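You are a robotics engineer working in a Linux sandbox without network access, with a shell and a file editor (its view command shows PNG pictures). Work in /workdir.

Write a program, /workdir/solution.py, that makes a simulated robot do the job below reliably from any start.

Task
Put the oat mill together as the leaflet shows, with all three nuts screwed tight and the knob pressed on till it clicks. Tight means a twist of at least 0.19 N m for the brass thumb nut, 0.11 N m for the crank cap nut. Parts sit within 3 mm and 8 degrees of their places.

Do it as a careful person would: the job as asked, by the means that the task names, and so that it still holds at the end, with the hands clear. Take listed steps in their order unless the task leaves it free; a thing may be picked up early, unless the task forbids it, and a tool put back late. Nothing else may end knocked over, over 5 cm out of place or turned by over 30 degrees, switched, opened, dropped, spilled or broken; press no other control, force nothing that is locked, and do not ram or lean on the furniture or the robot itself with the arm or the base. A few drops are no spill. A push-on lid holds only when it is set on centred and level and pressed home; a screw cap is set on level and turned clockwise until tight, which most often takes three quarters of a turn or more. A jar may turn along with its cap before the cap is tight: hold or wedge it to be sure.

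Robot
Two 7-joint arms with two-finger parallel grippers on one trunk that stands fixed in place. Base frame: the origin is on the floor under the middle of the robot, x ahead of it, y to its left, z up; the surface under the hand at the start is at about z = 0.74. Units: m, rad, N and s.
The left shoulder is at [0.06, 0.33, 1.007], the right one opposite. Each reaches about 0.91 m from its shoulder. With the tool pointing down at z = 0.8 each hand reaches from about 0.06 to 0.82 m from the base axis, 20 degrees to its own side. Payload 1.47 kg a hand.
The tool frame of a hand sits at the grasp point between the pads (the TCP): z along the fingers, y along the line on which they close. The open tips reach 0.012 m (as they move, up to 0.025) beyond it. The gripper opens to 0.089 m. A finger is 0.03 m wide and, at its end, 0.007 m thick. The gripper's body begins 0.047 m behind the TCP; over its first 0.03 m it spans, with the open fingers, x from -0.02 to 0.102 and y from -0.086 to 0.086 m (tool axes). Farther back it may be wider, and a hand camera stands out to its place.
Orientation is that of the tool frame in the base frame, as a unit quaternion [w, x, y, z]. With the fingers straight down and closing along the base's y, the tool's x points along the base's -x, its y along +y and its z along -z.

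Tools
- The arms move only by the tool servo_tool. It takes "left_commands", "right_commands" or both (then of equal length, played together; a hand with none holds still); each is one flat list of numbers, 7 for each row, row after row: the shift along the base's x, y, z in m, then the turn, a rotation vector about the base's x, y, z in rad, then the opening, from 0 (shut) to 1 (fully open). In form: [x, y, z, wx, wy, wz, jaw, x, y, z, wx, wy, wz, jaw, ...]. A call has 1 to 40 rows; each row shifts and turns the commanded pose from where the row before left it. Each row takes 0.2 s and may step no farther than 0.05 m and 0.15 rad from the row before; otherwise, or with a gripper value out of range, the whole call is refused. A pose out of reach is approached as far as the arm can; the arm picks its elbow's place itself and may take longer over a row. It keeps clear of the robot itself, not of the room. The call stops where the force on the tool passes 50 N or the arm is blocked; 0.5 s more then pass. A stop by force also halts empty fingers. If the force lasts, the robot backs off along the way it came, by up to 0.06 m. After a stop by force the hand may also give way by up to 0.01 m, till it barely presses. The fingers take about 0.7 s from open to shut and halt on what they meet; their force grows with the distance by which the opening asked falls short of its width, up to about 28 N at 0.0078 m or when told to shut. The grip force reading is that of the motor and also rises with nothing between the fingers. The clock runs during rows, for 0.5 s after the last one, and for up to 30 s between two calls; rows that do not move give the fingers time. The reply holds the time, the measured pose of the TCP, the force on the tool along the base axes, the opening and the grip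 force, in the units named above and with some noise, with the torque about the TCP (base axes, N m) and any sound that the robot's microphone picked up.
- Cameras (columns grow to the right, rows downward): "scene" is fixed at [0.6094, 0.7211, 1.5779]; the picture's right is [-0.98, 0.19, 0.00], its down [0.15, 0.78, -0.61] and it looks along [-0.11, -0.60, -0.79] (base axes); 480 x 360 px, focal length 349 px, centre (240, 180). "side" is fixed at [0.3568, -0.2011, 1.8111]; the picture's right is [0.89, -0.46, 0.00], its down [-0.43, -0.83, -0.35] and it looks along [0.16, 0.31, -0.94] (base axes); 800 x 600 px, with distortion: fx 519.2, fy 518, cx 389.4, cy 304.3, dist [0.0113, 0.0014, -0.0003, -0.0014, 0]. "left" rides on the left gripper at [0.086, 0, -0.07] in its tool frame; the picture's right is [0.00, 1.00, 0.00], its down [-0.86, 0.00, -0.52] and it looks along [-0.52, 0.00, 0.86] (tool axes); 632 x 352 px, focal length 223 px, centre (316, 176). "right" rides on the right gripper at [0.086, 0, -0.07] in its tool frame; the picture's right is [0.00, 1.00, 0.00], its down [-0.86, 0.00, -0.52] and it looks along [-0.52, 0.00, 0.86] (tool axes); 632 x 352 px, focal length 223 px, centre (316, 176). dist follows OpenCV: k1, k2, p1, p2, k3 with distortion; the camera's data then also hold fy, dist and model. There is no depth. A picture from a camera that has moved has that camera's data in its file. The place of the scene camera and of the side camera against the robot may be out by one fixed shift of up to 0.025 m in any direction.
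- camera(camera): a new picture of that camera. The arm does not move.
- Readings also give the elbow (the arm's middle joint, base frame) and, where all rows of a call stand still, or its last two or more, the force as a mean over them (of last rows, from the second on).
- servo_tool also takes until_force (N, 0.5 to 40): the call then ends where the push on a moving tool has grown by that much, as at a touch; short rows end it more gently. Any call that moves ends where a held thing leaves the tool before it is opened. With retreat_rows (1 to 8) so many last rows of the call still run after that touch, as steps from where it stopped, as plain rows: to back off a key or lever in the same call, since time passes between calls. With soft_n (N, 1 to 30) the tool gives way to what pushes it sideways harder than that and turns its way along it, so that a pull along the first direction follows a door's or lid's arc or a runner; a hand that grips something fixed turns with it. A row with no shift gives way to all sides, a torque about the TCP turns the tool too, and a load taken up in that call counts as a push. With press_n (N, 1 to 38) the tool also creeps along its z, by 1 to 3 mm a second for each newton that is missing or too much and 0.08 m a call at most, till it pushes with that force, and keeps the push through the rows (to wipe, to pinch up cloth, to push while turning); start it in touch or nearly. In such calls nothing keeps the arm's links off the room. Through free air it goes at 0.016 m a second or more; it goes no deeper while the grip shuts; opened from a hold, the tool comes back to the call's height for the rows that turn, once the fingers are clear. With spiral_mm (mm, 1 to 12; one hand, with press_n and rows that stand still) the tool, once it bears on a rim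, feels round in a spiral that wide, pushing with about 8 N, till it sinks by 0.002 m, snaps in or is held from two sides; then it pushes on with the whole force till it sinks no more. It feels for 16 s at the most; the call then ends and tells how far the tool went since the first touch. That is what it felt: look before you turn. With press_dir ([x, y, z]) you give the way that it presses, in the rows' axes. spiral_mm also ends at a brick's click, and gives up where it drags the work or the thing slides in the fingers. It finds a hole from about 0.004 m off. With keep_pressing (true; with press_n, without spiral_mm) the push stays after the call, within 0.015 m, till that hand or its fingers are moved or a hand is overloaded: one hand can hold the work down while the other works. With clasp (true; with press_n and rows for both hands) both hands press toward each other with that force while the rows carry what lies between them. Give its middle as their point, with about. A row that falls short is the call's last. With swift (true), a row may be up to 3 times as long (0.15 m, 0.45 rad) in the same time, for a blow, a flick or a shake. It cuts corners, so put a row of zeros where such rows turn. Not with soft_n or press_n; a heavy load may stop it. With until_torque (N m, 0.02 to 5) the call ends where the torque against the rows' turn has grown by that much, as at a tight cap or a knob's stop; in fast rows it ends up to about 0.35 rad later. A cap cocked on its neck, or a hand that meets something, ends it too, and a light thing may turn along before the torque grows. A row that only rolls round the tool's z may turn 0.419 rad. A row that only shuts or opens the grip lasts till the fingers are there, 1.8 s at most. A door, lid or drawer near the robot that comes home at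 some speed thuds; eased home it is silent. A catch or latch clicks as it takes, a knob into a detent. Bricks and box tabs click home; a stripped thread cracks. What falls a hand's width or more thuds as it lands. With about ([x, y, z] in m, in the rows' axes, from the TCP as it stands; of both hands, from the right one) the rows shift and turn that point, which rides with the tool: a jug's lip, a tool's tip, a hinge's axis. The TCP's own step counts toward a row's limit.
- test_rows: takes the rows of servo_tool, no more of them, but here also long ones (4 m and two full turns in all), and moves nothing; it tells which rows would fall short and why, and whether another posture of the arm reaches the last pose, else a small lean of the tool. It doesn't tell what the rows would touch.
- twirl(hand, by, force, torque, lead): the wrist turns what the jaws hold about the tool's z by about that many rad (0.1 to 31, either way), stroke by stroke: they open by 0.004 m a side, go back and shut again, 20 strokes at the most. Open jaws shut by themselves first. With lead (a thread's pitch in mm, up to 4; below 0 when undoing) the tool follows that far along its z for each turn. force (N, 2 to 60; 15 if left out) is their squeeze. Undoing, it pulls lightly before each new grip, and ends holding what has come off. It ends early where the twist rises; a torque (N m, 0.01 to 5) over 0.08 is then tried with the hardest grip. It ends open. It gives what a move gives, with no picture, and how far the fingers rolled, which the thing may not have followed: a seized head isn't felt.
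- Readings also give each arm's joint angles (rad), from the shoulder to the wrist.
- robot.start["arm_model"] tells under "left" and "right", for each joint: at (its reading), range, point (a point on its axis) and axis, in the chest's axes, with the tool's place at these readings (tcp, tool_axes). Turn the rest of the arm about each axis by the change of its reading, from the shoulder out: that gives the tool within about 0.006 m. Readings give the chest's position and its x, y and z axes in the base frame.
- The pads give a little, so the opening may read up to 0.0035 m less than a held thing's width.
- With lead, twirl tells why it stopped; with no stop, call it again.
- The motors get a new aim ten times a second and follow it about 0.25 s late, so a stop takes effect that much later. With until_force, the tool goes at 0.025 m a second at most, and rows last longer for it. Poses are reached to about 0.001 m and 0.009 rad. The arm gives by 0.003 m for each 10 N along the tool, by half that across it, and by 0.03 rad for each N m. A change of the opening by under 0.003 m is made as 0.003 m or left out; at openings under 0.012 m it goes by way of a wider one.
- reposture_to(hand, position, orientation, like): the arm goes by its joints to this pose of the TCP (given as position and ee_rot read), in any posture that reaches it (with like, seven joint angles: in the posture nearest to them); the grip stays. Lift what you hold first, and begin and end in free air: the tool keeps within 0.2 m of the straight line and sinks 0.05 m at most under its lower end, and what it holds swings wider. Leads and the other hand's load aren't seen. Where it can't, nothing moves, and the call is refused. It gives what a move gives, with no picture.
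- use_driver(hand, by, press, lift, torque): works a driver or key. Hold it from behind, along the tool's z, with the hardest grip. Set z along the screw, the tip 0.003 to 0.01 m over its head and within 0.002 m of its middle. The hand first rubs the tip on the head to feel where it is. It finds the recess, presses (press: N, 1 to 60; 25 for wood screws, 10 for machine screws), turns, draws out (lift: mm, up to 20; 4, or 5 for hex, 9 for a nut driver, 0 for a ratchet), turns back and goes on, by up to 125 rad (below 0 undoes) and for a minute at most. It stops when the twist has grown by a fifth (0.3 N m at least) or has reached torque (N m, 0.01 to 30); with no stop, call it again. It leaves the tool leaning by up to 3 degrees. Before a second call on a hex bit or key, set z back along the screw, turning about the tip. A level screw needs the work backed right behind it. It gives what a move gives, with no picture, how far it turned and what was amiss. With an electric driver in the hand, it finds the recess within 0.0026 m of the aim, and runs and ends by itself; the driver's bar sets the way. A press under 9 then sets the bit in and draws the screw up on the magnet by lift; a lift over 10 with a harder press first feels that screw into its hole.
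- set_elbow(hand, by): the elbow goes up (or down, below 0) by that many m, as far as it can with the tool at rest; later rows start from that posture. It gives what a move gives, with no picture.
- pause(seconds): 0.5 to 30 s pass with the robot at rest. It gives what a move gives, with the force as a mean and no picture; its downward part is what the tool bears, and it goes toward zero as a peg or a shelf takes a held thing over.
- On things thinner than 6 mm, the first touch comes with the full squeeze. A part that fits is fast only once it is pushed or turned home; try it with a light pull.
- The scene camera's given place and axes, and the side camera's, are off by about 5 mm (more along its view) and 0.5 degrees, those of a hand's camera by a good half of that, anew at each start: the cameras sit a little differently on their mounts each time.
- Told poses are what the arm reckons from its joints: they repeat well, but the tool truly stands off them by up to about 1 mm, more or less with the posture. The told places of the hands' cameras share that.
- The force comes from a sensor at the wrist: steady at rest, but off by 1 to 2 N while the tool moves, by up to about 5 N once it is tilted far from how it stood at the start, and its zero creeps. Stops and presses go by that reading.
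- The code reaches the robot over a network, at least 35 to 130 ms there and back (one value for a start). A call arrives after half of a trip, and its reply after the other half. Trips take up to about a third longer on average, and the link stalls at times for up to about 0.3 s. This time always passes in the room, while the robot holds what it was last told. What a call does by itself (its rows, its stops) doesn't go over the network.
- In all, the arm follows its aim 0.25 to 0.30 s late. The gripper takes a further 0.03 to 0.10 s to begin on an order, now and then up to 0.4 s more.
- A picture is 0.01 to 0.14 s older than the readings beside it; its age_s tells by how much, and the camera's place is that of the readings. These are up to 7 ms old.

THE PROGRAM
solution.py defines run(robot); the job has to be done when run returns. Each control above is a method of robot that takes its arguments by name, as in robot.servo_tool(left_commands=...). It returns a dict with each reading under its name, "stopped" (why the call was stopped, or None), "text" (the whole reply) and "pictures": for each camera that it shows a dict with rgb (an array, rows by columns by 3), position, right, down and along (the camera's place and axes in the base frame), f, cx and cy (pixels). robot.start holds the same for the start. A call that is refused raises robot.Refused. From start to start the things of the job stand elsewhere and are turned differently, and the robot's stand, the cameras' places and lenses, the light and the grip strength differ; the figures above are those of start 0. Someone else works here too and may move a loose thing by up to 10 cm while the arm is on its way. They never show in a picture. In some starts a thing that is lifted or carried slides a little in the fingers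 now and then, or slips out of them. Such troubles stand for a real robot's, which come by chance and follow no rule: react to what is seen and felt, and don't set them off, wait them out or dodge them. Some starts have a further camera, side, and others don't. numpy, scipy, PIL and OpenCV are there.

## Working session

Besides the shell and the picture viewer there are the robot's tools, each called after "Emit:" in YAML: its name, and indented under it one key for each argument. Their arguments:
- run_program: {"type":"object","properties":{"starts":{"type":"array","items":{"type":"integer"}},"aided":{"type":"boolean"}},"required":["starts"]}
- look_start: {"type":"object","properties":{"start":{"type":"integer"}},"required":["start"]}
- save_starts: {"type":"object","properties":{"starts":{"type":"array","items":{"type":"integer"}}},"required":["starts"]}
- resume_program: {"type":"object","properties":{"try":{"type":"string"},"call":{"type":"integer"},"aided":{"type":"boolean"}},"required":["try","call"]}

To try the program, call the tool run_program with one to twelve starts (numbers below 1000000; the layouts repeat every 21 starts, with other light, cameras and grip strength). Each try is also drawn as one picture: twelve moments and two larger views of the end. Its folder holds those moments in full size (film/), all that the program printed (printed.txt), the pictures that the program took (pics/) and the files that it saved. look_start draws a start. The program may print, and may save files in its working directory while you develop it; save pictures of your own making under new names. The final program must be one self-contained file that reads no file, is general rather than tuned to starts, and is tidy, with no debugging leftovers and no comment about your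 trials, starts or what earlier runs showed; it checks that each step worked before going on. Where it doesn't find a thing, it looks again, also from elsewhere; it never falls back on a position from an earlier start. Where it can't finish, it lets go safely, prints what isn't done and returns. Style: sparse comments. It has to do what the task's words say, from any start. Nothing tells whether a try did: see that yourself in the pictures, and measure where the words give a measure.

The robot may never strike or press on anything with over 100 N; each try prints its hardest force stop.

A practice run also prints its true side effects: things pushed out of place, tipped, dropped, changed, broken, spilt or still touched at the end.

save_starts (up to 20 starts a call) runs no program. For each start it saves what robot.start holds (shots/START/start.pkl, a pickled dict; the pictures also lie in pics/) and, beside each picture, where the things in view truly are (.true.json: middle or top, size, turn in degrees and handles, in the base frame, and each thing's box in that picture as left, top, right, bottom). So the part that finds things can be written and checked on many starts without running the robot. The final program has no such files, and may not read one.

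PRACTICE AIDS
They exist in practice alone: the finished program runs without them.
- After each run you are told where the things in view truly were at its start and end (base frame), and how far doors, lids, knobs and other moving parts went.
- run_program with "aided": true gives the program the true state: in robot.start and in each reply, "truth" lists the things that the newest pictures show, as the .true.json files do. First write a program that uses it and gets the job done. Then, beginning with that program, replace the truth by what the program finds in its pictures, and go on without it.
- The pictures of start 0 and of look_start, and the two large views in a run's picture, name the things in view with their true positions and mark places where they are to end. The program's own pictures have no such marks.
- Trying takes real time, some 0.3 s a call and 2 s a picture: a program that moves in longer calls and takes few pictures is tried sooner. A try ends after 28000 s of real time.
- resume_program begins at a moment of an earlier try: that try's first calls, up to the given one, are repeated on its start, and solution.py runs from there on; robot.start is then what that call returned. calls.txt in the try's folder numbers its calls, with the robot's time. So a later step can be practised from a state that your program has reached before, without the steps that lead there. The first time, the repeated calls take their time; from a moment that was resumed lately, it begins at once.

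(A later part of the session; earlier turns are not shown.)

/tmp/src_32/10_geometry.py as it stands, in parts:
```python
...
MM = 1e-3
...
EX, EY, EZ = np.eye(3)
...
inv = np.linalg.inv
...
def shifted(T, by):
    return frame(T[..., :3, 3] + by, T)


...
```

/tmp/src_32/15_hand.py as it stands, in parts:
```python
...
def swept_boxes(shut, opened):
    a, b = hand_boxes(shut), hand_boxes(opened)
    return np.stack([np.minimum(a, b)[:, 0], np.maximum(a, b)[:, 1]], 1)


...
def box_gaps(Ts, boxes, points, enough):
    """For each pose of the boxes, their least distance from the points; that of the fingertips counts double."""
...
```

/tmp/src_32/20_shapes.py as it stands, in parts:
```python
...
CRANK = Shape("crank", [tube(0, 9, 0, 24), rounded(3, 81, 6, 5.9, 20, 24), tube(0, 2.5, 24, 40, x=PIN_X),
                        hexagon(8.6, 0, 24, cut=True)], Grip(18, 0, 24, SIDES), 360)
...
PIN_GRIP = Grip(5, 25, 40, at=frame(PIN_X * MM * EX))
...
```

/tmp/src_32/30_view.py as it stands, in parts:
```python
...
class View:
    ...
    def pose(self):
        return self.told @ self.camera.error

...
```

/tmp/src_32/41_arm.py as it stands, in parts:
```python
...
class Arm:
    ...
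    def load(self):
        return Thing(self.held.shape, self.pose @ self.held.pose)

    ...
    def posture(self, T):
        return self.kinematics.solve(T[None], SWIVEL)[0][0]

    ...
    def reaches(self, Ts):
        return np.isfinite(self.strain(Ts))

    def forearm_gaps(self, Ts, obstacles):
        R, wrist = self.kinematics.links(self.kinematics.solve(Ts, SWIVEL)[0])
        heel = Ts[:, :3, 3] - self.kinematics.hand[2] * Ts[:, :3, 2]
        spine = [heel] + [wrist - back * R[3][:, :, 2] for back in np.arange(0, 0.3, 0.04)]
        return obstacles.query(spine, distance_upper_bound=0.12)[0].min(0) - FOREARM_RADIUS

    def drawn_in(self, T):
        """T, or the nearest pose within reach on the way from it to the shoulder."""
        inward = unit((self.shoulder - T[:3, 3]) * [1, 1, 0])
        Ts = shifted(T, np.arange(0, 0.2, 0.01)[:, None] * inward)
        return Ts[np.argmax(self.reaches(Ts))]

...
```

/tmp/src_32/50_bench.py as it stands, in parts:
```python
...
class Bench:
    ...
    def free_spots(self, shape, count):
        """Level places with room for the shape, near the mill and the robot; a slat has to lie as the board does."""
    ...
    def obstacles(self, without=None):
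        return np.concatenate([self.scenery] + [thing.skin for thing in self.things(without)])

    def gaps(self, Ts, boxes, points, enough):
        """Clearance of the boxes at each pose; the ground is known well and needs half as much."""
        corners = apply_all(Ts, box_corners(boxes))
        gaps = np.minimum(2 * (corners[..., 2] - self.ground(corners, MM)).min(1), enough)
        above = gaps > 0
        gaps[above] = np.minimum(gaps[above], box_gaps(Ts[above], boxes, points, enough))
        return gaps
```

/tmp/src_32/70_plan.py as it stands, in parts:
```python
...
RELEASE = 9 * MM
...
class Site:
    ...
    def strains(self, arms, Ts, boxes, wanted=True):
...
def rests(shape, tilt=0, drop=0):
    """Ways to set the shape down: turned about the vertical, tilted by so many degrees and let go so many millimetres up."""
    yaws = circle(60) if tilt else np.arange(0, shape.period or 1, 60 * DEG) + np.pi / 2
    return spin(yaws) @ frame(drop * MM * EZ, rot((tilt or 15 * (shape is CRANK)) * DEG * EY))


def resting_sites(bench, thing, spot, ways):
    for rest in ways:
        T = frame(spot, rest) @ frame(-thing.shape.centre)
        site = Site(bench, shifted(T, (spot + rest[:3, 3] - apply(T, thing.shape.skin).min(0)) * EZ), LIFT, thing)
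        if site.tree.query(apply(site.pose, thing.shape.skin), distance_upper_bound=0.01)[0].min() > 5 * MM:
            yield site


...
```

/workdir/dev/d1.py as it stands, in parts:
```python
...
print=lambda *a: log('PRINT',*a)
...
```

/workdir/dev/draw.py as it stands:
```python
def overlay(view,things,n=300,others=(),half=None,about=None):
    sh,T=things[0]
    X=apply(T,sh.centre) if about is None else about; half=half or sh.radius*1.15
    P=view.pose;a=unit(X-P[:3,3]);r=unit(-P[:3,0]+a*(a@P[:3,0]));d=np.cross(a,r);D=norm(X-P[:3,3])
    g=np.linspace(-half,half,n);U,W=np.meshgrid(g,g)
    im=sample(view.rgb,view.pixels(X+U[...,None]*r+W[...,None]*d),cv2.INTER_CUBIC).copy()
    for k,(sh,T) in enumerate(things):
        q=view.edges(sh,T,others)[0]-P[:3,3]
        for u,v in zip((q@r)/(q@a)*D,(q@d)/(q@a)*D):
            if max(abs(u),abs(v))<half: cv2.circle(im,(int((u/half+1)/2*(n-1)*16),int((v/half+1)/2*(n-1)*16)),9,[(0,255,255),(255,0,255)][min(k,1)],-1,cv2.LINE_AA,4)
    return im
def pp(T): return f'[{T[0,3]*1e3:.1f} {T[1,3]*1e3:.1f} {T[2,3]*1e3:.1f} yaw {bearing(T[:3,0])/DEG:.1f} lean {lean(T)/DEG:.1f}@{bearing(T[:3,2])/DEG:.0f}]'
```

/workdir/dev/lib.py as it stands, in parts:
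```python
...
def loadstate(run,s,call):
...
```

```bash
cd /workdir && dev/lg 32 64 438 450 170 | head -24; cat src/70_plan.py
```

```text
 #439 659s l servo 1 [ 4.5 -6.5 -18.1] -> [816. 259.5 823. ] F [ 0.1 0.5 -0.7] w34.0
 #440 662s l servo 12 [ 10.9 -12.9 -36.3] uf6} -> [827.5 247.2 786.8] F [0.4 0.2 0.2] w34.0 M [-0.03 0.08 -0.04]
 fit53 pick spacer post v[124, 125] [834.1 239.1 739.7 yaw 90.1 lean 0.0@-98] moved [0.1 0.1 0. ] [ 0. -0. -0.] ag 0.76
 #442 664s l servo 3 [0. 0. 0.] -> [827.5 247.2 786.8] F [0.2 0.1 0. ] w16.8
 fit54 fit_load spacer post v[126] [-10.8 0.3 46.8 yaw -137.1 lean 154.9@0] moved [-0.3 0.3 -0.2] [-0.1 0. 0.2] ag 0.44
 #444 666s l servo 7 [ 0. 0. 30.] -> [827.5 246.6 816.7] F [ 0.1 -0.4 -0.4] w16.8
 load [-10.8 0.3 46.8 yaw -137.1 lean 154.9@-0] v127 ag 0.64/0.67
PRINT Trying again: there is no clear way for the hand.
STEP 10 spacer post call 445
PRINT Trying again: there is no clear way for the hand.
STEP 10 spacer post call 445
PRINT Trying again: there is no clear way for the hand.
STEP 10 spacer post call 445
PRINT Trying again: there is no clear way for the hand.
STEP 10 spacer post call 445
PRINT Trying again: there is no clear way for the hand.
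STEP 10 spacer post call 445
PRINT Trying again: there is no clear way for the hand.
STEP 10 spacer post call 445
PRINT Stopped: there is no clear way for the hand. Not done: spacer post, bridge, thumb nut, thumb nut, crank, cap nut, knob.
 #446 672s l servo 40 [ 0. 0. -200.] uf3} -> [827.8 246.7 786.6] F [ 0.1 -0.1 0.3] w16.8 M [ 0.03 0.01 -0.02] row 8 (left hand): touch"}
 #447 673s l servo 3 [0. 0. 0.] -> [827.8 246.7 786.6] F [ 0.1 0. -0. ] w26.7
 #448 675s l servo 5 [ 0. 0. 30.] -> [827.2 246.4 816.6] F [ 0.1 -0.2 -0.2] w26.7
 #449 676s l servo 1 [ 0. 0. 25.] -> [826.7 247. 840.6] F [ 0.1 -0.2 -0.4] w26.7


# Choosing grasps

PITCHES = np.r_[-35:40:5, 40:100:10] * DEG
ROOMY, TIGHT = 7 * MM, 1.5 * MM
SPREADS = ((16 * MM, 0), (7 * MM, 0.5))
RELEASE = 9 * MM
LIFT = 30 * MM
FAIR = 7.5
OVERTURNED = 115 * DEG

Plan = collections.namedtuple("Plan", "cost arm grip grasp spread")


def purchase(grip, grasp):
    """Length in millimetres over which the pads bear on the part."""
    tip = fingertip(grip.width)
    middle = apply(grasp, tip * EZ)[0]
    best = 0
    for x in middle + np.arange(-12, 13, 4) * MM if len(grip.offsets) > 1 else [0]:
        on_pad = apply(inv(grasp), x * EX + spread(grip.low, grip.high, 0.5)[:, None] * EZ * MM)
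        inset = np.minimum(15 * MM - abs(on_pad[:, 0]), 19 * MM - abs(tip - 19 * MM - on_pad[:, 2]))
        best = max(best, 0.5 * (inset / (4 * MM)).clip(0, 1).sum())
    return best


@functools.lru_cache(30)
def grasps(grip):
    """Costs, and tool poses in the grip's frame, the best first."""
    found = []
    tip = fingertip(grip.width)
    heights = np.arange(max(grip.low - 5, grip.high - 34), grip.high + 6, 1.5 if grip.high - grip.low < 25 else 2.5)
    for pitch, x, aside, z in itertools.product(PITCHES, grip.offsets, (0, -4, 4, -8, 8), heights):
        if aside and len(grip.offsets) > 1:
            continue
        grasp = frame(np.array([x + aside, 0, z]) * MM, DOWN @ rot(pitch * EY)) @ frame(-tip * EZ)
        hold = purchase(grip, grasp)
        if hold > 2.2:
            weakness = 6 / min(hold, 30) + 5 / (1 + min(purchase(grip, shifted(grasp, 6 * MM * EZ)), 24))
            found.append((weakness + abs(x) / 50 + abs(aside) / 25 + 0.3 * abs(pitch) + 0.2 * (pitch < 0), grasp))
    return tuple(map(np.array, zip(*sorted(found, key=by_rating))))


class Site:
    """Where a hand takes or leaves a part: prices the wanted tool poses, for each arm, by reach and by room."""

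    def __init__(self, bench, pose, rise, without=None, keep_out=np.zeros((0, 3))):
        self.bench, self.pose, self.rise = bench, pose, rise
        points = np.r_[bench.obstacles(without), keep_out]
        self.points, self.tree = points[norm(points - pose[:3, 3]) < 0.4], cKDTree(points)

    def strains(self, arms, Ts, boxes, wanted=True):
        costs = np.full((len(arms), *Ts.shape[:-2]), np.inf)
        above = Ts[..., 2, 3] + (Ts[..., 2, :3] @ box_corners(boxes).T).min(-1) > self.bench.table
        for arm, own, asked in zip(arms, costs, np.broadcast_to(wanted & above, costs.shape)):
            if asked.any():
                own[asked] = np.maximum(arm.strain(Ts[asked]), arm.strain(shifted(Ts[asked], self.rise * EZ)))
        for T in self.bench.failed_grasps:
            costs += 2 * np.exp(-(((Ts - T) * [1.2, 1.2, 1.2, 30]) ** 2).sum((-1, -2)))
        return costs

    def crowding(self, arms, Ts, boxes, wanted):
        gaps = np.zeros(Ts.shape[:-2])
        gaps[wanted.any(0)] = self.bench.gaps(Ts[wanted.any(0)], boxes, self.points, ROOMY)
        costs = np.where(wanted & (gaps > TIGHT), 4 * (1 - gaps / ROOMY) ** 3, np.inf)
        for arm, own, asked in zip(arms, costs, np.isfinite(costs)):
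            if asked.any():
                own[asked] += np.where(arm.forearm_gaps(Ts[asked], self.tree) > TIGHT, 0, np.inf)
        return costs

    def choose(self, arms, Ts, boxes):
        """The arm and the index of the tool pose that suit best."""
        costs = self.strains(arms, Ts, boxes)
        costs += self.crowding(arms, Ts, boxes, np.isfinite(costs))
        if not np.isfinite(costs).any():
            raise Trouble("the hand cannot get there")
        a, k = np.unravel_index(costs.argmin(), costs.shape)
        return arms[a], k


def plan_grasp(arms, shape, grip, source, target, from_below=False):
    """The best grasp that suits both sites; its cost is infinite if there is none."""
    width, yaws = grip.width, grip.yaws
    fits = abs(wrap(yaws[:, None] - yaws, (shape.period or DEG) if grip is shape.grip else 2 * np.pi)) < DEG
    sides = grip.frame @ spin(yaws) @ turned(np.eye(4), from_below * np.pi * EY, (grip.low + grip.high) / 2 * MM * EZ)
    weaknesses, poses = grasps(grip)
    boxes = swept_boxes(width, width + RELEASE)
    best = Plan(np.inf, None, grip, None, None)

    def at_best_turn(costs):
        return np.where(fits, costs[..., None, :], np.inf).min(-1)

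    def promising(costs):
        return costs < best.cost - 0.1

    for batch in np.split(np.arange(len(poses)), np.arange(1, len(poses) ** 0.5, dtype=int) ** 2):
        spun = sides @ poses[batch, None]
        here, there = source.pose @ spun, target.pose @ spun
        costs = weaknesses[batch, None] + source.strains(arms, here, boxes, promising(weaknesses[batch, None] + slant(here)))
        leaving = target.strains(arms, there, boxes, promising(at_best_turn(costs) + slant(there)))
        leaving += target.crowding(arms, there, boxes, promising(at_best_turn(costs) + leaving))
        costs += at_best_turn(leaving)
        kept = promising(costs).any(0)
        costs[:, kept] += np.where(box_gaps(spun[kept], hand_boxes(width + 3 * MM), shape.skin, MM) > 0, 0, np.inf)
        for opening, extra in SPREADS:
            total = costs + extra + source.crowding(arms, here, swept_boxes(width, width + opening), promising(costs + extra))
            if promising(total).any():
                a, g, k = np.unravel_index(total.argmin(), total.shape)
                best = Plan(total[a, g, k], arms[a], grip, spun[g, k], opening)
    return best


def rough_grips(thing):
    """Grips across the thing's middle as it lies; good enough to move it to a better place."""
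    ways = heading(circle(5)[:36])
    points = thing.skin - thing.centre
    along, across = points @ ways.T, points @ np.cross(EZ, ways).T
    low, high = (pick(np.where(abs(across) < 0.016, along, np.nan), axis=0) for pick in (np.nanmin, np.nanmax))
    axis = thing.pose[:3, 0 if thing.shape.long else 2]
    lengthwise = round(bearing(axis) / DEG / 5)
    for askew in (0, 18, 2, -2, 15, -15, 5, -5):
        k, top = (lengthwise + askew) % 36, 0.8 * points[:, 2].max() / MM if abs(askew) < 9 else 3
        if high[k] - low[k] < 0.075:
            at = frame(thing.centre + (high + low)[k] / 2 * ways[k], spin(bearing(ways[k])))
            yield Grip((high - low)[k] / MM, -6, top, (0, 180), at=inv(thing.pose) @ at)


def rests(shape, tilt=0, drop=0):
    """Ways to set the shape down: turned about the vertical, tilted by so many degrees and let go so many millimetres up."""
    yaws = circle(60) if tilt else np.arange(0, shape.period or 1, 60 * DEG) + np.pi / 2
    return spin(yaws) @ frame(drop * MM * EZ, rot((tilt or 15 * (shape is CRANK)) * DEG * EY))


def resting_sites(bench, thing, spot, ways):
    for rest in ways:
        T = frame(spot, rest) @ frame(-thing.shape.centre)
        site = Site(bench, shifted(T, (spot + rest[:3, 3] - apply(T, thing.shape.skin).min(0)) * EZ), LIFT, thing)
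        if site.tree.query(apply(site.pose, thing.shape.skin), distance_upper_bound=0.01)[0].min() > 5 * MM:
            yield site


def shifts(thing, pose):
    """Ways to make a thing easier to take: a grip, whether from the underside, and how to set it down."""
    shape, as_it_lies = thing.shape, spin(circle(120 if 1 < lean(pose) < 2.5 else 360)[::-1]) @ frame(R=pose)
    if lean(pose) > OVERTURNED:
        yield shape.grip, True, rests(shape, 70) if shape.radius > 0.025 else rests(shape, 88, 10)
        yield shape.grip, True, as_it_lies
    else:
        yield PIN_GRIP if shape is CRANK and lean(pose) > 1 else shape.grip, False, rests(shape)
    for grip in rough_grips(thing):
        on_edge = shape in SLATS and 1 < lean(pose) < OVERTURNED
        yield grip, False, shifted(as_it_lies @ frame(R=rot(0.45 * swing(EZ, pose[2, :3]))), 6 * MM * EZ) if on_edge else as_it_lies


def plan_fetch(bench, arms, shape, target_without):
    """How to take a loose thing of this shape: the plan, the thing, its pose, and a site if it must be set down first."""
    sources = [(thing, Site(bench, T, LIFT, thing)) for thing in bench.loose if thing.shape is shape
               for T in (thing.pose, reversed_pose(shape, thing.pose))[:1 + (shape in REVERSIBLE and lean(thing.pose) > 1)]]
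    best = min(((plan_grasp(arms, shape, shape.grip, source, target_without(thing)), thing, source.pose, None)
                for thing, source in sources), key=lambda option: option[0].cost)
    for thing, source in sources:
        for grip, from_below, ways in shifts(thing, source.pose):
            if best[0].cost < FAIR or plan_grasp(arms, shape, grip, source, source, from_below).arm is None:
                continue
            for spot in bench.free_spots(shape, 3):
                for site in resting_sites(bench, thing, spot, (rest for rest in ways if best[0].cost >= FAIR)):
                    plan = plan_grasp(arms, shape, grip, source, site, from_below)
                    if plan.arm and not 30 * DEG < lean(site.pose) < lean(source.pose) - 20 * DEG:
                        onward = plan_grasp(arms, shape, shape.grip, site, target_without(thing)).cost
                        plan = plan._replace(cost=(FAIR + max(plan.cost, min(onward, 5 * FAIR))) / 2)
                    if plan.cost < best[0].cost - 0.5:
                        best = plan, thing, source.pose, site
                if best[0].cost < 1.5 * FAIR:
                    break
    return best


def upright_axes(pose):
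    """Axes in the tool frame: across the held part, along the closing line, and along the part."""
    z = pose[:3, 2]
    x = unit(np.cross(EY, z))
    return np.c_[x, np.cross(z, x), z]


def squared(grip, pose):
    """The part's pose in the tool frame once the pads have centred and straightened it."""
    pose = pose @ grip.frame
    pads = apply(inv(pose), 0.017 * EZ)
    pivot = apply(pose, [pads[0] * (len(grip.offsets) > 1), 0, np.clip(pads[2], grip.low * MM, grip.high * MM)])
    closing = bearing(pose[1, :3])
    if grip.flat:
        closing -= min(wrap(closing - np.pi / 2 - grip.yaws), key=abs)
    return shifted(turned(pose, swing(pose[:3, :3] @ heading(closing), EY), pivot), -pivot[1] * EY) @ inv(grip.frame)
```

```bash
cd /workdir && cat src/40_kin.py src/41_arm.py
```

```text
# Arms

class Kinematics:
    """Closed-form postures of one arm with its elbow up, worked out from the robot's own arm model."""

    def __init__(self, model, chest):
        T, points, axes = np.eye(4), [], []
        for point, axis, angle in zip(model["point"], model["axis"], model["at"]):
            points.append(apply(T, point))
            axes.append(T[:3, :3] @ axis)
            T = T @ turned(np.eye(4), -angle * unit(np.array(axis)), np.array(point))
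        self.signs = np.sign(np.sum(axes, axis=1))
        self.limits = np.array(model["range"])
        self.shoulder = points[0] + chest
        self.upper, self.fore = points[3] - points[0], points[4] - points[3]
        self.hand = apply(T, model["tcp"]) - points[4]
        self.mount = np.round(T[:3, :3] @ np.array(model["tool_axes"]).T)

    def solve(self, T, swivel=0.0):
        """Joint angles for the tool poses T, and the reach that is left over."""
        R, z = T[:, :3, :3], T[:, :3, 2]
        heel = T[:, :3, 3] - self.hand[2] * z - self.shoulder
        a, b = norm(self.upper), norm(self.fore)
        straight = np.arccos(self.upper @ self.fore / (a * b))
        along = unit(heel * [1, 1, 0]) - 0.5 * EZ
        for _ in range(5):
            wrist = heel + self.hand[0] * unit(along - dot(along, z)[:, None] * z)
            span, out = norm(wrist), unit(wrist)
            elbow = straight + np.arccos(np.clip((span ** 2 - a * a - b * b) / (2 * a * b), -1, 1))
            bend = rot(elbow[:, None] * EY)
            local = unit(self.upper + bend @ self.fore)
            side = unit(np.cross(EZ, out))
            side = side * np.cos(swivel) + np.cross(out, side) * np.sin(swivel)
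            shoulder = (np.stack([out, side, np.cross(out, side)], 2)
                        @ np.stack([local, EY + 0 * local, np.cross(local, EY)], 1))
            along = (shoulder @ bend)[:, :, 2]
        first = self.euler(shoulder)
        flip = abs(first[:, 2]) > np.pi / 2
        first[flip] = wrap(first[flip] * [1, -1, 1] + [np.pi, 0, np.pi])
        last = self.euler((shoulder @ bend).transpose(0, 2, 1) @ R @ self.mount.T)
        return np.c_[first, elbow, last] * self.signs, a + b - span

    def links(self, joints):
        """Turns of the seven links, and the place of the wrist."""
        R = list(itertools.accumulate((rot(q[:, None] * axis) for q, axis in zip((joints * self.signs).T, [EZ, EY] * 4)), np.matmul))
        return R, self.shoulder + R[2] @ self.upper + R[3] @ self.fore

    def tool(self, joints):
        R, wrist = self.links(joints)
        return frame(wrist + R[5] @ self.hand, R[6] @ self.mount)

    @staticmethod
    def euler(R):
        return np.c_[bearing(R[:, :, 2]), lean(R), np.arctan2(R[:, 2, 1], -R[:, 2, 0])]


SWIVEL = -0.25
PARKING = (0.3, 0.04, 0.08)
FOREARM_RADIUS = 0.08


def upright_tool(p, yaw):
    """Tool pointing down, with its camera standing out toward the bearing yaw."""
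    return frame(p, spin(yaw + np.pi)[..., :3, :3] @ DOWN)


def slant(Ts):
    """Cost of a tool that does not point down."""
    return (np.pi - lean(Ts)) ** 2


class Arm:
    def __init__(self, robot, side):
        self.robot, self.side = robot, side
        self.sign = 1 if side == "left" else -1
        self.kinematics = Kinematics(robot.start["arm_model"][side], np.array(robot.start["chest position"]))
        self.shoulder = self.kinematics.shoulder
        self.parking = upright_tool(self.shoulder + PARKING, 0)
        self.camera = Camera()
        self.jaw = FULL_OPENING
        self.held = self.grip = self.tracing = self.lost = None
        self.steadying = False
        self.heard = ""
        self.read(robot.start)
        self.aim, self.tare = self.pose, self.force

    def read(self, reply):
        def value(name):
            return reply[f"{self.side}_{name}"]

        self.pose = frame(value("position"), Rotation.from_quat(np.roll(value("ee_rot"), -1)).as_matrix())
        self.width, self.joints = value("width"), np.array(value("joint angles"))
        self.force = np.array(reply.get(f"{self.side}_mean force", value("contact_force")))
        self.rolled = reply.get("fingers rolled", 0)
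        self.heard += str(reply.get("heard") or "")

    def call(self, control, **arguments):
        """Works one of the robot's controls and returns why it stopped short, if it did."""
        try:
            reply = getattr(self.robot, control)(**arguments)
        except self.robot.Refused as refusal:
            raise Refusal(f"the robot refused a move ({refusal})") from refusal
        self.read(reply)
        stopped = reply["stopped"] or ""
        if self.held and ("left the tool" in stopped or self.width < self.grip.width / 3):
            self.lost, self.held, self.aim = self.load, None, self.pose
            raise Trouble(f"the {self.lost.shape.name} slipped out of the fingers")
        return stopped

    @property
    def load(self):
        return Thing(self.held.shape, self.pose @ self.held.pose)

    @property
    def push(self):
        return self.force - self.tare

    @property
    def side_push(self):
        """The sideways push, less what the arm makes of it itself as it gives under a load."""
        push = self.push * [1, 1, 0]
        return unit(push) * max(0, norm(push) - 0.5 * abs(self.push[2]))

    def boxes(self):
        boxes = hand_boxes(self.width)
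        return np.r_[boxes, [[self.held.skin.min(0), self.held.skin.max(0)]]] if self.held else boxes

    def skin(self):
        grids = [np.stack(np.meshgrid(*np.linspace(low, high, 6).T), -1).reshape(-1, 3) for low, high in self.boxes()]
        return apply(self.pose, np.concatenate(grids))

    def posture(self, T):
        return self.kinematics.solve(T[None], SWIVEL)[0][0]

    def strain(self, Ts):
        """How awkward each tool pose is for the arm; infinite where it is out of reach."""
        q, spare = self.kinematics.solve(Ts, SWIVEL)
        low, high = self.kinematics.limits.T
        room = np.min(np.c_[q - low, high - q, q[:, 5], 2.25 - abs(q[:, 4])], axis=1)
        cost = (1 - spare / 0.02).clip(0) + (1 - room / 0.6).clip(0) + slant(Ts)
        to_other = apply_all(Ts, np.array([0 * EZ, -0.25 * EZ])) - (self.shoulder * [1, -1, 1] + PARKING)
        return np.where((spare > 2 * MM) & (room > 0.2) & (norm(to_other[..., :2]).min(1) > 0.2), cost, np.inf)

    def reaches(self, Ts):
        return np.isfinite(self.strain(Ts))

    def forearm_gaps(self, Ts, obstacles):
        R, wrist = self.kinematics.links(self.kinematics.solve(Ts, SWIVEL)[0])
        heel = Ts[:, :3, 3] - self.kinematics.hand[2] * Ts[:, :3, 2]
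        spine = [heel] + [wrist - back * R[3][:, :, 2] for back in np.arange(0, 0.3, 0.04)]
        return obstacles.query(spine, distance_upper_bound=0.12)[0].min(0) - FOREARM_RADIUS

    def drawn_in(self, T):
        """T, or the nearest pose within reach on the way from it to the shoulder."""
        inward = unit((self.shoulder - T[:3, 3]) * [1, 1, 0])
        Ts = shifted(T, np.arange(0, 0.2, 0.01)[:, None] * inward)
        return Ts[np.argmax(self.reaches(Ts))]

    def sweep(self, A, B):
        """The tool's poses while the joints go evenly from A to B."""
        a, b = self.joints if is_near(A, self.aim, MM) else self.posture(A), self.posture(B)
        return self.kinematics.tool(np.linspace(a, b, 3 + int(norm((A - B)[:3, 3]) / 0.02 + abs(a - b).max() / 0.12)))

    def follow(self, poses, **options):
        """Moves through the poses and returns why the arm stopped short, if it did."""
        poses = np.concatenate([self.aim[None], poses])
        steps = np.c_[np.diff(poses[:, :3, 3], axis=0), rotvec(poses[1:] @ inv(poses[:-1]))]
        rows = np.c_[steps, np.full(len(steps), self.jaw / FULL_OPENING)]
        for first in range(0, len(rows), 40):
            stopped = self.call("servo_tool", **{f"{self.side}_commands": rows[first:first + 40].ravel().tolist()}, **options)
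            if stopped:
                break
        self.aim = self.pose if stopped or "press_n" in options else poses[-1]
        return stopped

    def move(self, T, step=0.025, rest=1, **options):
        return self.follow([*line(self.aim, T, step), *[T] * rest], **options)

    def settle(self, T, twist=0.02, **options):
        """Goes to a pose close by in a small detour over it, since the arm ignores very short moves."""
        return self.follow([*line(self.aim, shifted(turned(T, twist * EZ, self.load.centre), 1.6 * MM * EZ), 6 * MM), T], **options)

    def rest(self, rows=3, **options):
        return self.follow([self.aim] * rows, **options)

    def open(self, width):
        self.jaw = min(width, FULL_OPENING)
        if abs(self.jaw - self.width) > 1.5 * MM:
            self.rest()

    def reposture(self, T, joints=None, splits=3):
        """Goes to T by the joints, in shorter legs where the way bends more than the robot allows."""
        joints = self.posture(T) if joints is None else joints
        way = self.kinematics.tool(np.linspace(self.joints, joints, 9))
        at = way[:, :3, 3]
        bow, sag = norm(at - np.linspace(at[0], at[-1], 9)).max(), at[[0, -1], 2].min() - at[:, 2].min()
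        if bow < 0.17 and sag < 0.04:
            with contextlib.suppress(Refusal):
                stopped = self.call("reposture_to", hand=self.side, position=T[:3, 3].tolist(), like=joints.tolist(),
                                    orientation=np.roll(Rotation.from_matrix(T[:3, :3]).as_quat(), 1).tolist())
                self.aim = self.pose if stopped else T
                return stopped
        if not splits:
            raise Refusal("the arm finds no way")
        return self.reposture(way[4], (self.joints + joints) / 2, splits - 1) or self.reposture(T, joints, splits - 1)

    def look(self):
        picture = self.robot.camera(camera=self.side)["pictures"][self.side]
        self.camera.mounts.append(inv(self.pose) @ told_pose(picture))
        return View(picture, self.camera, self.width, [self.load] if self.held else ())
```

```bash
cd /workdir/dev && cat > r1.py <<'E'
from lib import *
J=loadstate(32,64,445);b=J.bench;arm=J.arms[0]
print(pp(arm.aim),arm.held.shape.name)
arm.joints=arm.posture(arm.aim)
boxes=arm.boxes();points=b.obstacles();tree=cKDTree(points)
for h in np.arange(0,0.35,0.025):
    T=arm.drawn_in(shifted(arm.aim,h*EZ))
    print(round(h,3),T[:3,3],arm.reaches(T[None]),b.gaps(T[None],boxes,points,.05)/MM,[round(box_gaps(T[None],bx[None],points,.05)[0]/MM,1) for bx in boxes],arm.forearm_gaps(T[None],tree)/MM)
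print([pp(t.pose) for t in b.leaflet])
E
python r1.py; cd ..; dev/lg 32 77 700 752 150 | grep -v "fit[0-9]\|here" | head -45
```

```text
[827.2 247.0 816.9 yaw -49.9 lean 155.0@-50] spacer post
0.0 [0.8272 0.247  0.8169] [ True] [2.6065] [np.float64(16.8), np.float64(32.5), np.float64(50.0), np.float64(50.0), np.float64(32.2), np.float64(32.5), np.float64(50.0), np.float64(50.0), np.float64(50.0), np.float64(50.0), np.float64(50.0), np.float64(50.0), np.float64(50.0), np.float64(35.2), np.float64(50.0), np.float64(5.2)] [inf]
0.025 [0.8272 0.247  0.8419] [ True] [0.1776] [np.float64(31.2), np.float64(43.0), np.float64(50.0), np.float64(50.0), np.float64(31.2), np.float64(43.0), np.float64(50.0), np.float64(50.0), np.float64(50.0), np.float64(50.0), np.float64(50.0), np.float64(50.0), np.float64(50.0), np.float64(50.0), np.float64(50.0), np.float64(0.4)] [inf]
0.05 [0.8272 0.247  0.8669] [ True] [5.4115] [np.float64(45.5), np.float64(50.0), np.float64(50.0), np.float64(50.0), np.float64(45.5), np.float64(50.0), np.float64(50.0), np.float64(50.0), np.float64(50.0), np.float64(50.0), np.float64(50.0), np.float64(50.0), np.float64(50.0), np.float64(50.0), np.float64(50.0), np.float64(10.8)] [inf]
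0.075 [0.8272 0.247  0.8919] [ True] [12.0352] [np.float64(50.0), np.float64(50.0), np.float64(50.0), np.float64(50.0), np.float64(50.0), np.float64(50.0), np.float64(50.0), np.float64(50.0), np.float64(50.0), np.float64(50.0), np.float64(50.0), np.float64(50.0), np.float64(50.0), np.float64(50.0), np.float64(50.0), np.float64(24.1)] [inf]
0.1 [0.8272 0.247  0.9169] [ True] [19.2084] [np.float64(50.0), np.float64(50.0), np.float64(50.0), np.float64(50.0), np.float64(50.0), np.float64(50.0), np.float64(50.0), np.float64(50.0), np.float64(50.0), np.float64(50.0), np.float64(50.0), np.float64(50.0), np.float64(50.0), np.float64(50.0), np.float64(50.0), np.float64(38.4)] [inf]
0.125 [0.8272 0.247  0.9419] [ True] [26.376] [np.float64(50.0), np.float64(50.0), np.float64(50.0), np.float64(50.0), np.float64(50.0), np.float64(50.0), np.float64(50.0), np.float64(50.0), np.float64(50.0), np.float64(50.0), np.float64(50.0), np.float64(50.0), np.float64(50.0), np.float64(50.0), np.float64(50.0), np.float64(50.0)] [inf]
0.15 [0.8173 0.2481 0.9669] [ True] [38.6792] [np.float64(50.0), np.float64(50.0), np.float64(50.0), np.float64(50.0), np.float64(50.0), np.float64(50.0), np.float64(50.0), np.float64(50.0), np.float64(50.0), np.float64(50.0), np.float64(50.0), np.float64(50.0), np.float64(50.0), np.float64(50.0), np.float64(50.0), np.float64(50.0)] [inf]
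0.175 [0.8173 0.2481 0.9919] [ True] [47.7481] [np.float64(50.0), np.float64(50.0), np.float64(50.0), np.float64(50.0), np.float64(50.0), np.float64(50.0), np.float64(50.0), np.float64(50.0), np.float64(50.0), np.float64(50.0), np.float64(50.0), np.float64(50.0), np.float64(50.0), np.float64(50.0), np.float64(50.0), np.float64(50.0)] [inf]
0.2 [0.8073 0.2492 1.0169] [ True] [50.] [np.float64(50.0), np.float64(50.0), np.float64(50.0), np.float64(50.0), np.float64(50.0), np.float64(50.0), np.float64(50.0), np.float64(50.0), np.float64(50.0), np.float64(50.0), np.float64(50.0), np.float64(50.0), np.float64(50.0), np.float64(50.0), np.float64(50.0), np.float64(50.0)] [inf]
0.225 [0.7974 0.2503 1.0419] [ True] [50.] [np.float64(50.0), np.float64(50.0), np.float64(50.0), np.float64(50.0), np.float64(50.0), np.float64(50.0), np.float64(50.0), np.float64(50.0), np.float64(50.0), np.float64(50.0), np.float64(50.0), np.float64(50.0), np.float64(50.0), np.float64(50.0), np.float64(50.0), np.float64(50.0)] [inf]
0.25 [0.7874 0.2513 1.0669] [ True] [50.] [np.float64(50.0), np.float64(50.0), np.float64(50.0), np.float64(50.0), np.float64(50.0), np.float64(50.0), np.float64(50.0), np.float64(50.0), np.float64(50.0), np.float64(50.0), np.float64(50.0), np.float64(50.0), np.float64(50.0), np.float64(50.0), np.float64(50.0), np.float64(50.0)] [inf]
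0.275 [0.7775 0.2524 1.0919] [ True] [50.] [np.float64(50.0), np.float64(50.0), np.float64(50.0), np.float64(50.0), np.float64(50.0), np.float64(50.0), np.float64(50.0), np.float64(50.0), np.float64(50.0), np.float64(50.0), np.float64(50.0), np.float64(50.0), np.float64(50.0), np.float64(50.0), np.float64(50.0), np.float64(50.0)] [inf]
0.3 [0.7576 0.2546 1.1169] [ True] [50.] [np.float64(50.0), np.float64(50.0), np.float64(50.0), np.float64(50.0), np.float64(50.0), np.float64(50.0), np.float64(50.0), np.float64(50.0), np.float64(50.0), np.float64(50.0), np.float64(50.0), np.float64(50.0), np.float64(50.0), np.float64(50.0), np.float64(50.0), np.float64(50.0)] [inf]
0.325 [0.7477 0.2557 1.1419] [ True] [50.] [np.float64(50.0), np.float64(50.0), np.float64(50.0), np.float64(50.0), np.float64(50.0), np.float64(50.0), np.float64(50.0), np.float64(50.0), np.float64(50.0), np.float64(50.0), np.float64(50.0), np.float64(50.0), np.float64(50.0), np.float64(50.0), np.float64(50.0), np.float64(50.0)] [inf]
['[808.3 -0.1 739.7 yaw -0.5 lean 90.0@-90]']
 #701 1349s r servo 1 [ 2.7 8.5 -17.6] -> [683.5 53.2 816.2] F [-0.1 0.4 0.1] w33.6
 #702 1352s r servo 12 [ -1.7 19.6 -34.8] uf6} -> [681.5 73.4 781.4] F [-0.1 0.1 0.4] w33.6 M [-0.05 -0.02 -0.01]
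 #704 1354s r servo 3 [0. 0. 0.] -> [681.5 73.3 781.5] F [-0.3 0.2 0.7] w18.1
 #706 1356s r servo 7 [ 0. 0. 30.] -> [681.5 73.3 811. ] F [0.1 0.3 0.2] w0.0 {'stopped': 'stopped in row 7 (right hand): the held thing left the tool
PRINT Trying again: the crank slipped out of the fingers.
STEP 14 crank call 706
 #707 1357s l servo 3 [0. 0. 0.] -> [ 359.9 370.2 1087.2] F [-1.1 1. -0.2] w88.8
 #708 1358s r servo 2 [ 0. 0. 50.] -> [681. 73.1 860.4] F [-0.2 0.1 0.5] w0.0
 #709 1361s r repos -> [ 360.1 -289.7 1087.4] F [0.1 0.3 0.6] w0.0
 #710 1364s l repos -> [643.8 44. 925.5] F [-1.1 0.9 -0.3] w88.8
 #711 1366s l servo 3 [ 0. 0. -50.] -> [643.9 44.2 874.7] F [-1.1 0.7 -0.3] w88.8
 #713 1367s l servo 2 [ 0. 0. 50.] -> [643.5 43.7 925. ] F [-1.2 0.8 -0.9] w88.8
 #714 1367s l servo 1 [0. 0. 5.] -> [643.3 44.2 930. ] F [-1.1 0.7 -0.5] w88.8
 #715 1369s l repos -> [667. 11.7 930. ] F [-0.5 0.6 -0.2] w88.8
 #716 1370s l servo 2 [ 0. 0. -25.] -> [667.3 11.9 905. ] F [-0.9 0.6 -0.4] w88.8
 #718 1372s l servo 2 [ 0. 0. 30.] -> [667.1 11.1 935.8] F [-1.2 0.7 0. ] w88.8
 #719 1374s l repos -> [698. 20.1 885. ] F [-0.9 0.7 -0.4] w88.8
 #720 1375s l servo 2 [ 0. 0. -25.] -> [697.2 19.7 859.7] F [-0.8 0.8 -0.1] w88.8
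 #722 1377s l repos -> [713.6 55.8 860.1] F [-1.1 0.8 -0.3] w88.8
 #724 1378s l servo 2 [-9.2 3.9 50. ] -> [705. 59.5 910.2] F [-1.4 0.9 -0.1] w88.8
 #725 1380s l repos -> [699.6 84.3 910.5] F [-1.1 0.6 0.1] w88.8
 #726 1381s l servo 3 [ 0. 0. -50.] -> [699.5 84.2 859.8] F [-1.2 0.8 -0.4] w88.8
 #728 1383s l servo 4 [ 0. 0. 100.] -> [699.5 84.4 959.7] F [-0.7 0.8 -0.5] w88.8
 #729 1385s l repos -> [659.8 80.4 940.8] F [-0.8 0.8 0.1] w88.8
 #730 1386s l servo 3 [ 0. 0. -50.] -> [659.8 80.5 890.1] F [-1.1 0.7 -0.5] w88.8
FOUND crank 1.28 [684.6 91.4 758.6 yaw -77.3 lean 90.4@-167]
SEARCH v209:215 [0.68 0.05 0.74] ['crank']
PLAN crank [684.6 91.4 758.6 yaw -77.3 lean 90.4@-167] cost 10.7 left pitch 30 w 5+7 VIA [466.7 124.7 751.4 yaw 150.0 lean 15.0@150] cpu 287
 #732 1405s l servo 4 [ 0. 0. 100.] -> [660.1 80.1 989.9] F [-1.2 1.1 -0.3] w88.8
 #733 1407s l repos -> [588.8 42.7 957. ] F [-2.4 -0.7 0.5] w88.8
 #735 1408s l servo 1 [0. 0. 1.8] -> [588.7 42.5 959.7] F [-2.5 -0.7 0.6] w88.8
 #736 1410s l servo 6 [ -2.5 -80.3 -50. ] -> [586.5 -37.9 908.6] F [-2.7 -1. 0.8] w88.8
 #738 1412s l servo 3 [0. 0. 0.] -> [586.4 -37.8 908.7] F [-2.6 -1. 0.7] w12.4
 #739 1413s l servo 3 [13.6 31.6 1.6] -> [599.6 -6.2 910.5] F [-2.5 -0.9 0.8] w12.4
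 #741 1415s l servo 5 [ 17.8 6.3 -112.8] -> [618.4 -0.5 798.1] F [-2.5 -0.7 1.2] w12.4
 #742 1418s l servo 12 [ 33.5 7.9 -20.4] uf6} -> [651.3 7.9 776.8] F [-2.6 -1.1 0.6] w12.4 M [ 0.1 -0.14 0.01]
 #744 1419s l servo 3 [0. 0. 0.] -> [651.2 7.9 776.9] F [-2.7 -1. 0.6] w6.1
 #746 1422s l servo 7 [ 0. 0. 30.] -> [650.7 8.1 806.3] F [-2.5 -0.6 0. ] w6.1
 load [7.4 -74.5 54.5 yaw 89.9 lean 151.2@180] v220 ag 0.67/0.78
```

```bash
cd /workdir/dev && cat > r2.py <<'E'
from lib import *
J=loadstate(32,77,747);b=J.bench;arm=J.arms[0];arm.grip=PIN_GRIP;arm.width=.006
print(pp(arm.aim),pp(arm.load.pose))
boxes=swept_boxes(arm.grip.width,arm.grip.width+RELEASE)
for spot in b.free_spots(CRANK,2):
  for site in resting_sites(b,arm.held,spot,rests(CRANK)):
    T=(site.pose@inv(arm.held.pose))[None]
    print(pp(site.pose),pp(T[0]),site.strains([arm],T,boxes).round(1),(b.gaps(T,boxes,site.points,.02)/MM).round(1))
E
python r2.py; grep -n "def box_gaps" -A22 ../src/15_hand.py; grep -n "PIN_GRIP\|^CRANK\|^KNOB\|^CONE" ../src/20_shapes.py
```

```text
[651.1 8.0 807.4 yaw 11.5 lean 120.7@13] [683.9 92.1 787.0 yaw -77.1 lean 88.1@-167]
[432.1 104.7 751.4 yaw 90.0 lean 15.0@90] [412.5 190.0 781.8 yaw -172.0 lean 147.8@-25] [[inf]] [1.4]
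[466.7 124.7 751.4 yaw 150.0 lean 15.0@150] [383.0 150.3 781.8 yaw -112.0 lean 147.8@35] [[0.4]] [1.4]
[466.7 164.6 751.4 yaw -150.0 lean 15.0@-150] [402.7 105.0 781.8 yaw -52.0 lean 147.8@95] [[0.3]] [1.4]
[432.1 184.6 751.4 yaw -90.0 lean 15.0@-90] [451.7 99.3 781.8 yaw 8.0 lean 147.8@155] [[0.3]] [-16.9]
[397.5 164.6 751.4 yaw -30.0 lean 15.0@-30] [481.2 139.0 781.8 yaw 68.0 lean 147.8@-145] [[0.3]] [-32.1]
[397.5 124.7 751.4 yaw 30.0 lean 15.0@30] [461.6 184.3 781.8 yaw 128.0 lean 147.8@-85] [[0.6]] [1.4]
[442.1 -25.3 751.4 yaw 90.0 lean 15.0@90] [422.5 60.0 781.8 yaw -172.0 lean 147.8@-25] [[inf]] [1.4]
[476.7 -5.3 751.4 yaw 150.0 lean 15.0@150] [393.0 20.3 781.8 yaw -112.0 lean 147.8@35] [[0.3]] [1.4]
[476.7 34.6 751.4 yaw -150.0 lean 15.0@-150] [412.7 -25.0 781.8 yaw -52.0 lean 147.8@95] [[inf]] [1.4]
[442.1 54.6 751.4 yaw -90.0 lean 15.0@-90] [461.7 -30.7 781.8 yaw 8.0 lean 147.8@155] [[0.3]] [1.4]
[407.5 34.6 751.4 yaw -30.0 lean 15.0@-30] [491.2 9.0 781.8 yaw 68.0 lean 147.8@-145] [[0.3]] [-28.6]
[407.5 -5.3 751.4 yaw 30.0 lean 15.0@30] [471.6 54.3 781.8 yaw 128.0 lean 147.8@-85] [[0.8]] [1.4]
44:def box_gaps(Ts, boxes, points, enough):
45-    """For each pose of the boxes, their least distance from the points; that of the fingertips counts double."""
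46-    gaps = np.full(len(Ts), float(enough))
47-    low, high = boxes[:, 0].min(0) - enough, boxes[:, 1].max(0) + enough
48-    for first in range(0, len(Ts), 72):
49-        batch = Ts[first:first + 72]
50-        corners = apply_all(batch, box_corners(boxes))
51-        near = points[((points > corners.min((0, 1)) - enough) & (points < corners.max((0, 1)) + enough)).all(1)]
52-        back = np.float32(inv(batch))
53-        local = back[:, :3, :3] @ np.float32(near.T) + back[:, :3, 3:]
54-        owner, index = np.nonzero(((local > np.float32(low)[:, None]) & (local < np.float32(high)[:, None])).all(1))
55-        local = np.ascontiguousarray(local[owner, :, index].T)
56-        for k, (a, b) in enumerate(np.float32(boxes[..., None])):
57-            distance = (abs(local - (a + b) / 2) - (b - a) / 2).max(0) * (2 if k in FINGERTIPS else 1)
58-            close = distance < enough
59-            np.minimum.at(gaps, first + owner[close], np.float64(distance[close]))
60-    return gaps
197:CONE = Shape("cone burr", [Lathe([(0, 0), (14, 0), (14, 3), (9.3, 16), (8.8, 17), (8.8, 28), (0, 28)]),
207:CRANK = Shape("crank", [tube(0, 9, 0, 24), rounded(3, 81, 6, 5.9, 20, 24), tube(0, 2.5, 24, 40, x=PIN_X),
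211:KNOB = Shape("knob", [Lathe([(2.7, 0), (10.5, 0), (10.5, 17.5), (12.3, 22.5), (13, 29.5), (7, 34), (0, 34), (0, 16), (2.7, 16)])],
213:PIN_GRIP = Grip(5, 25, 40, at=frame(PIN_X * MM * EX))
```

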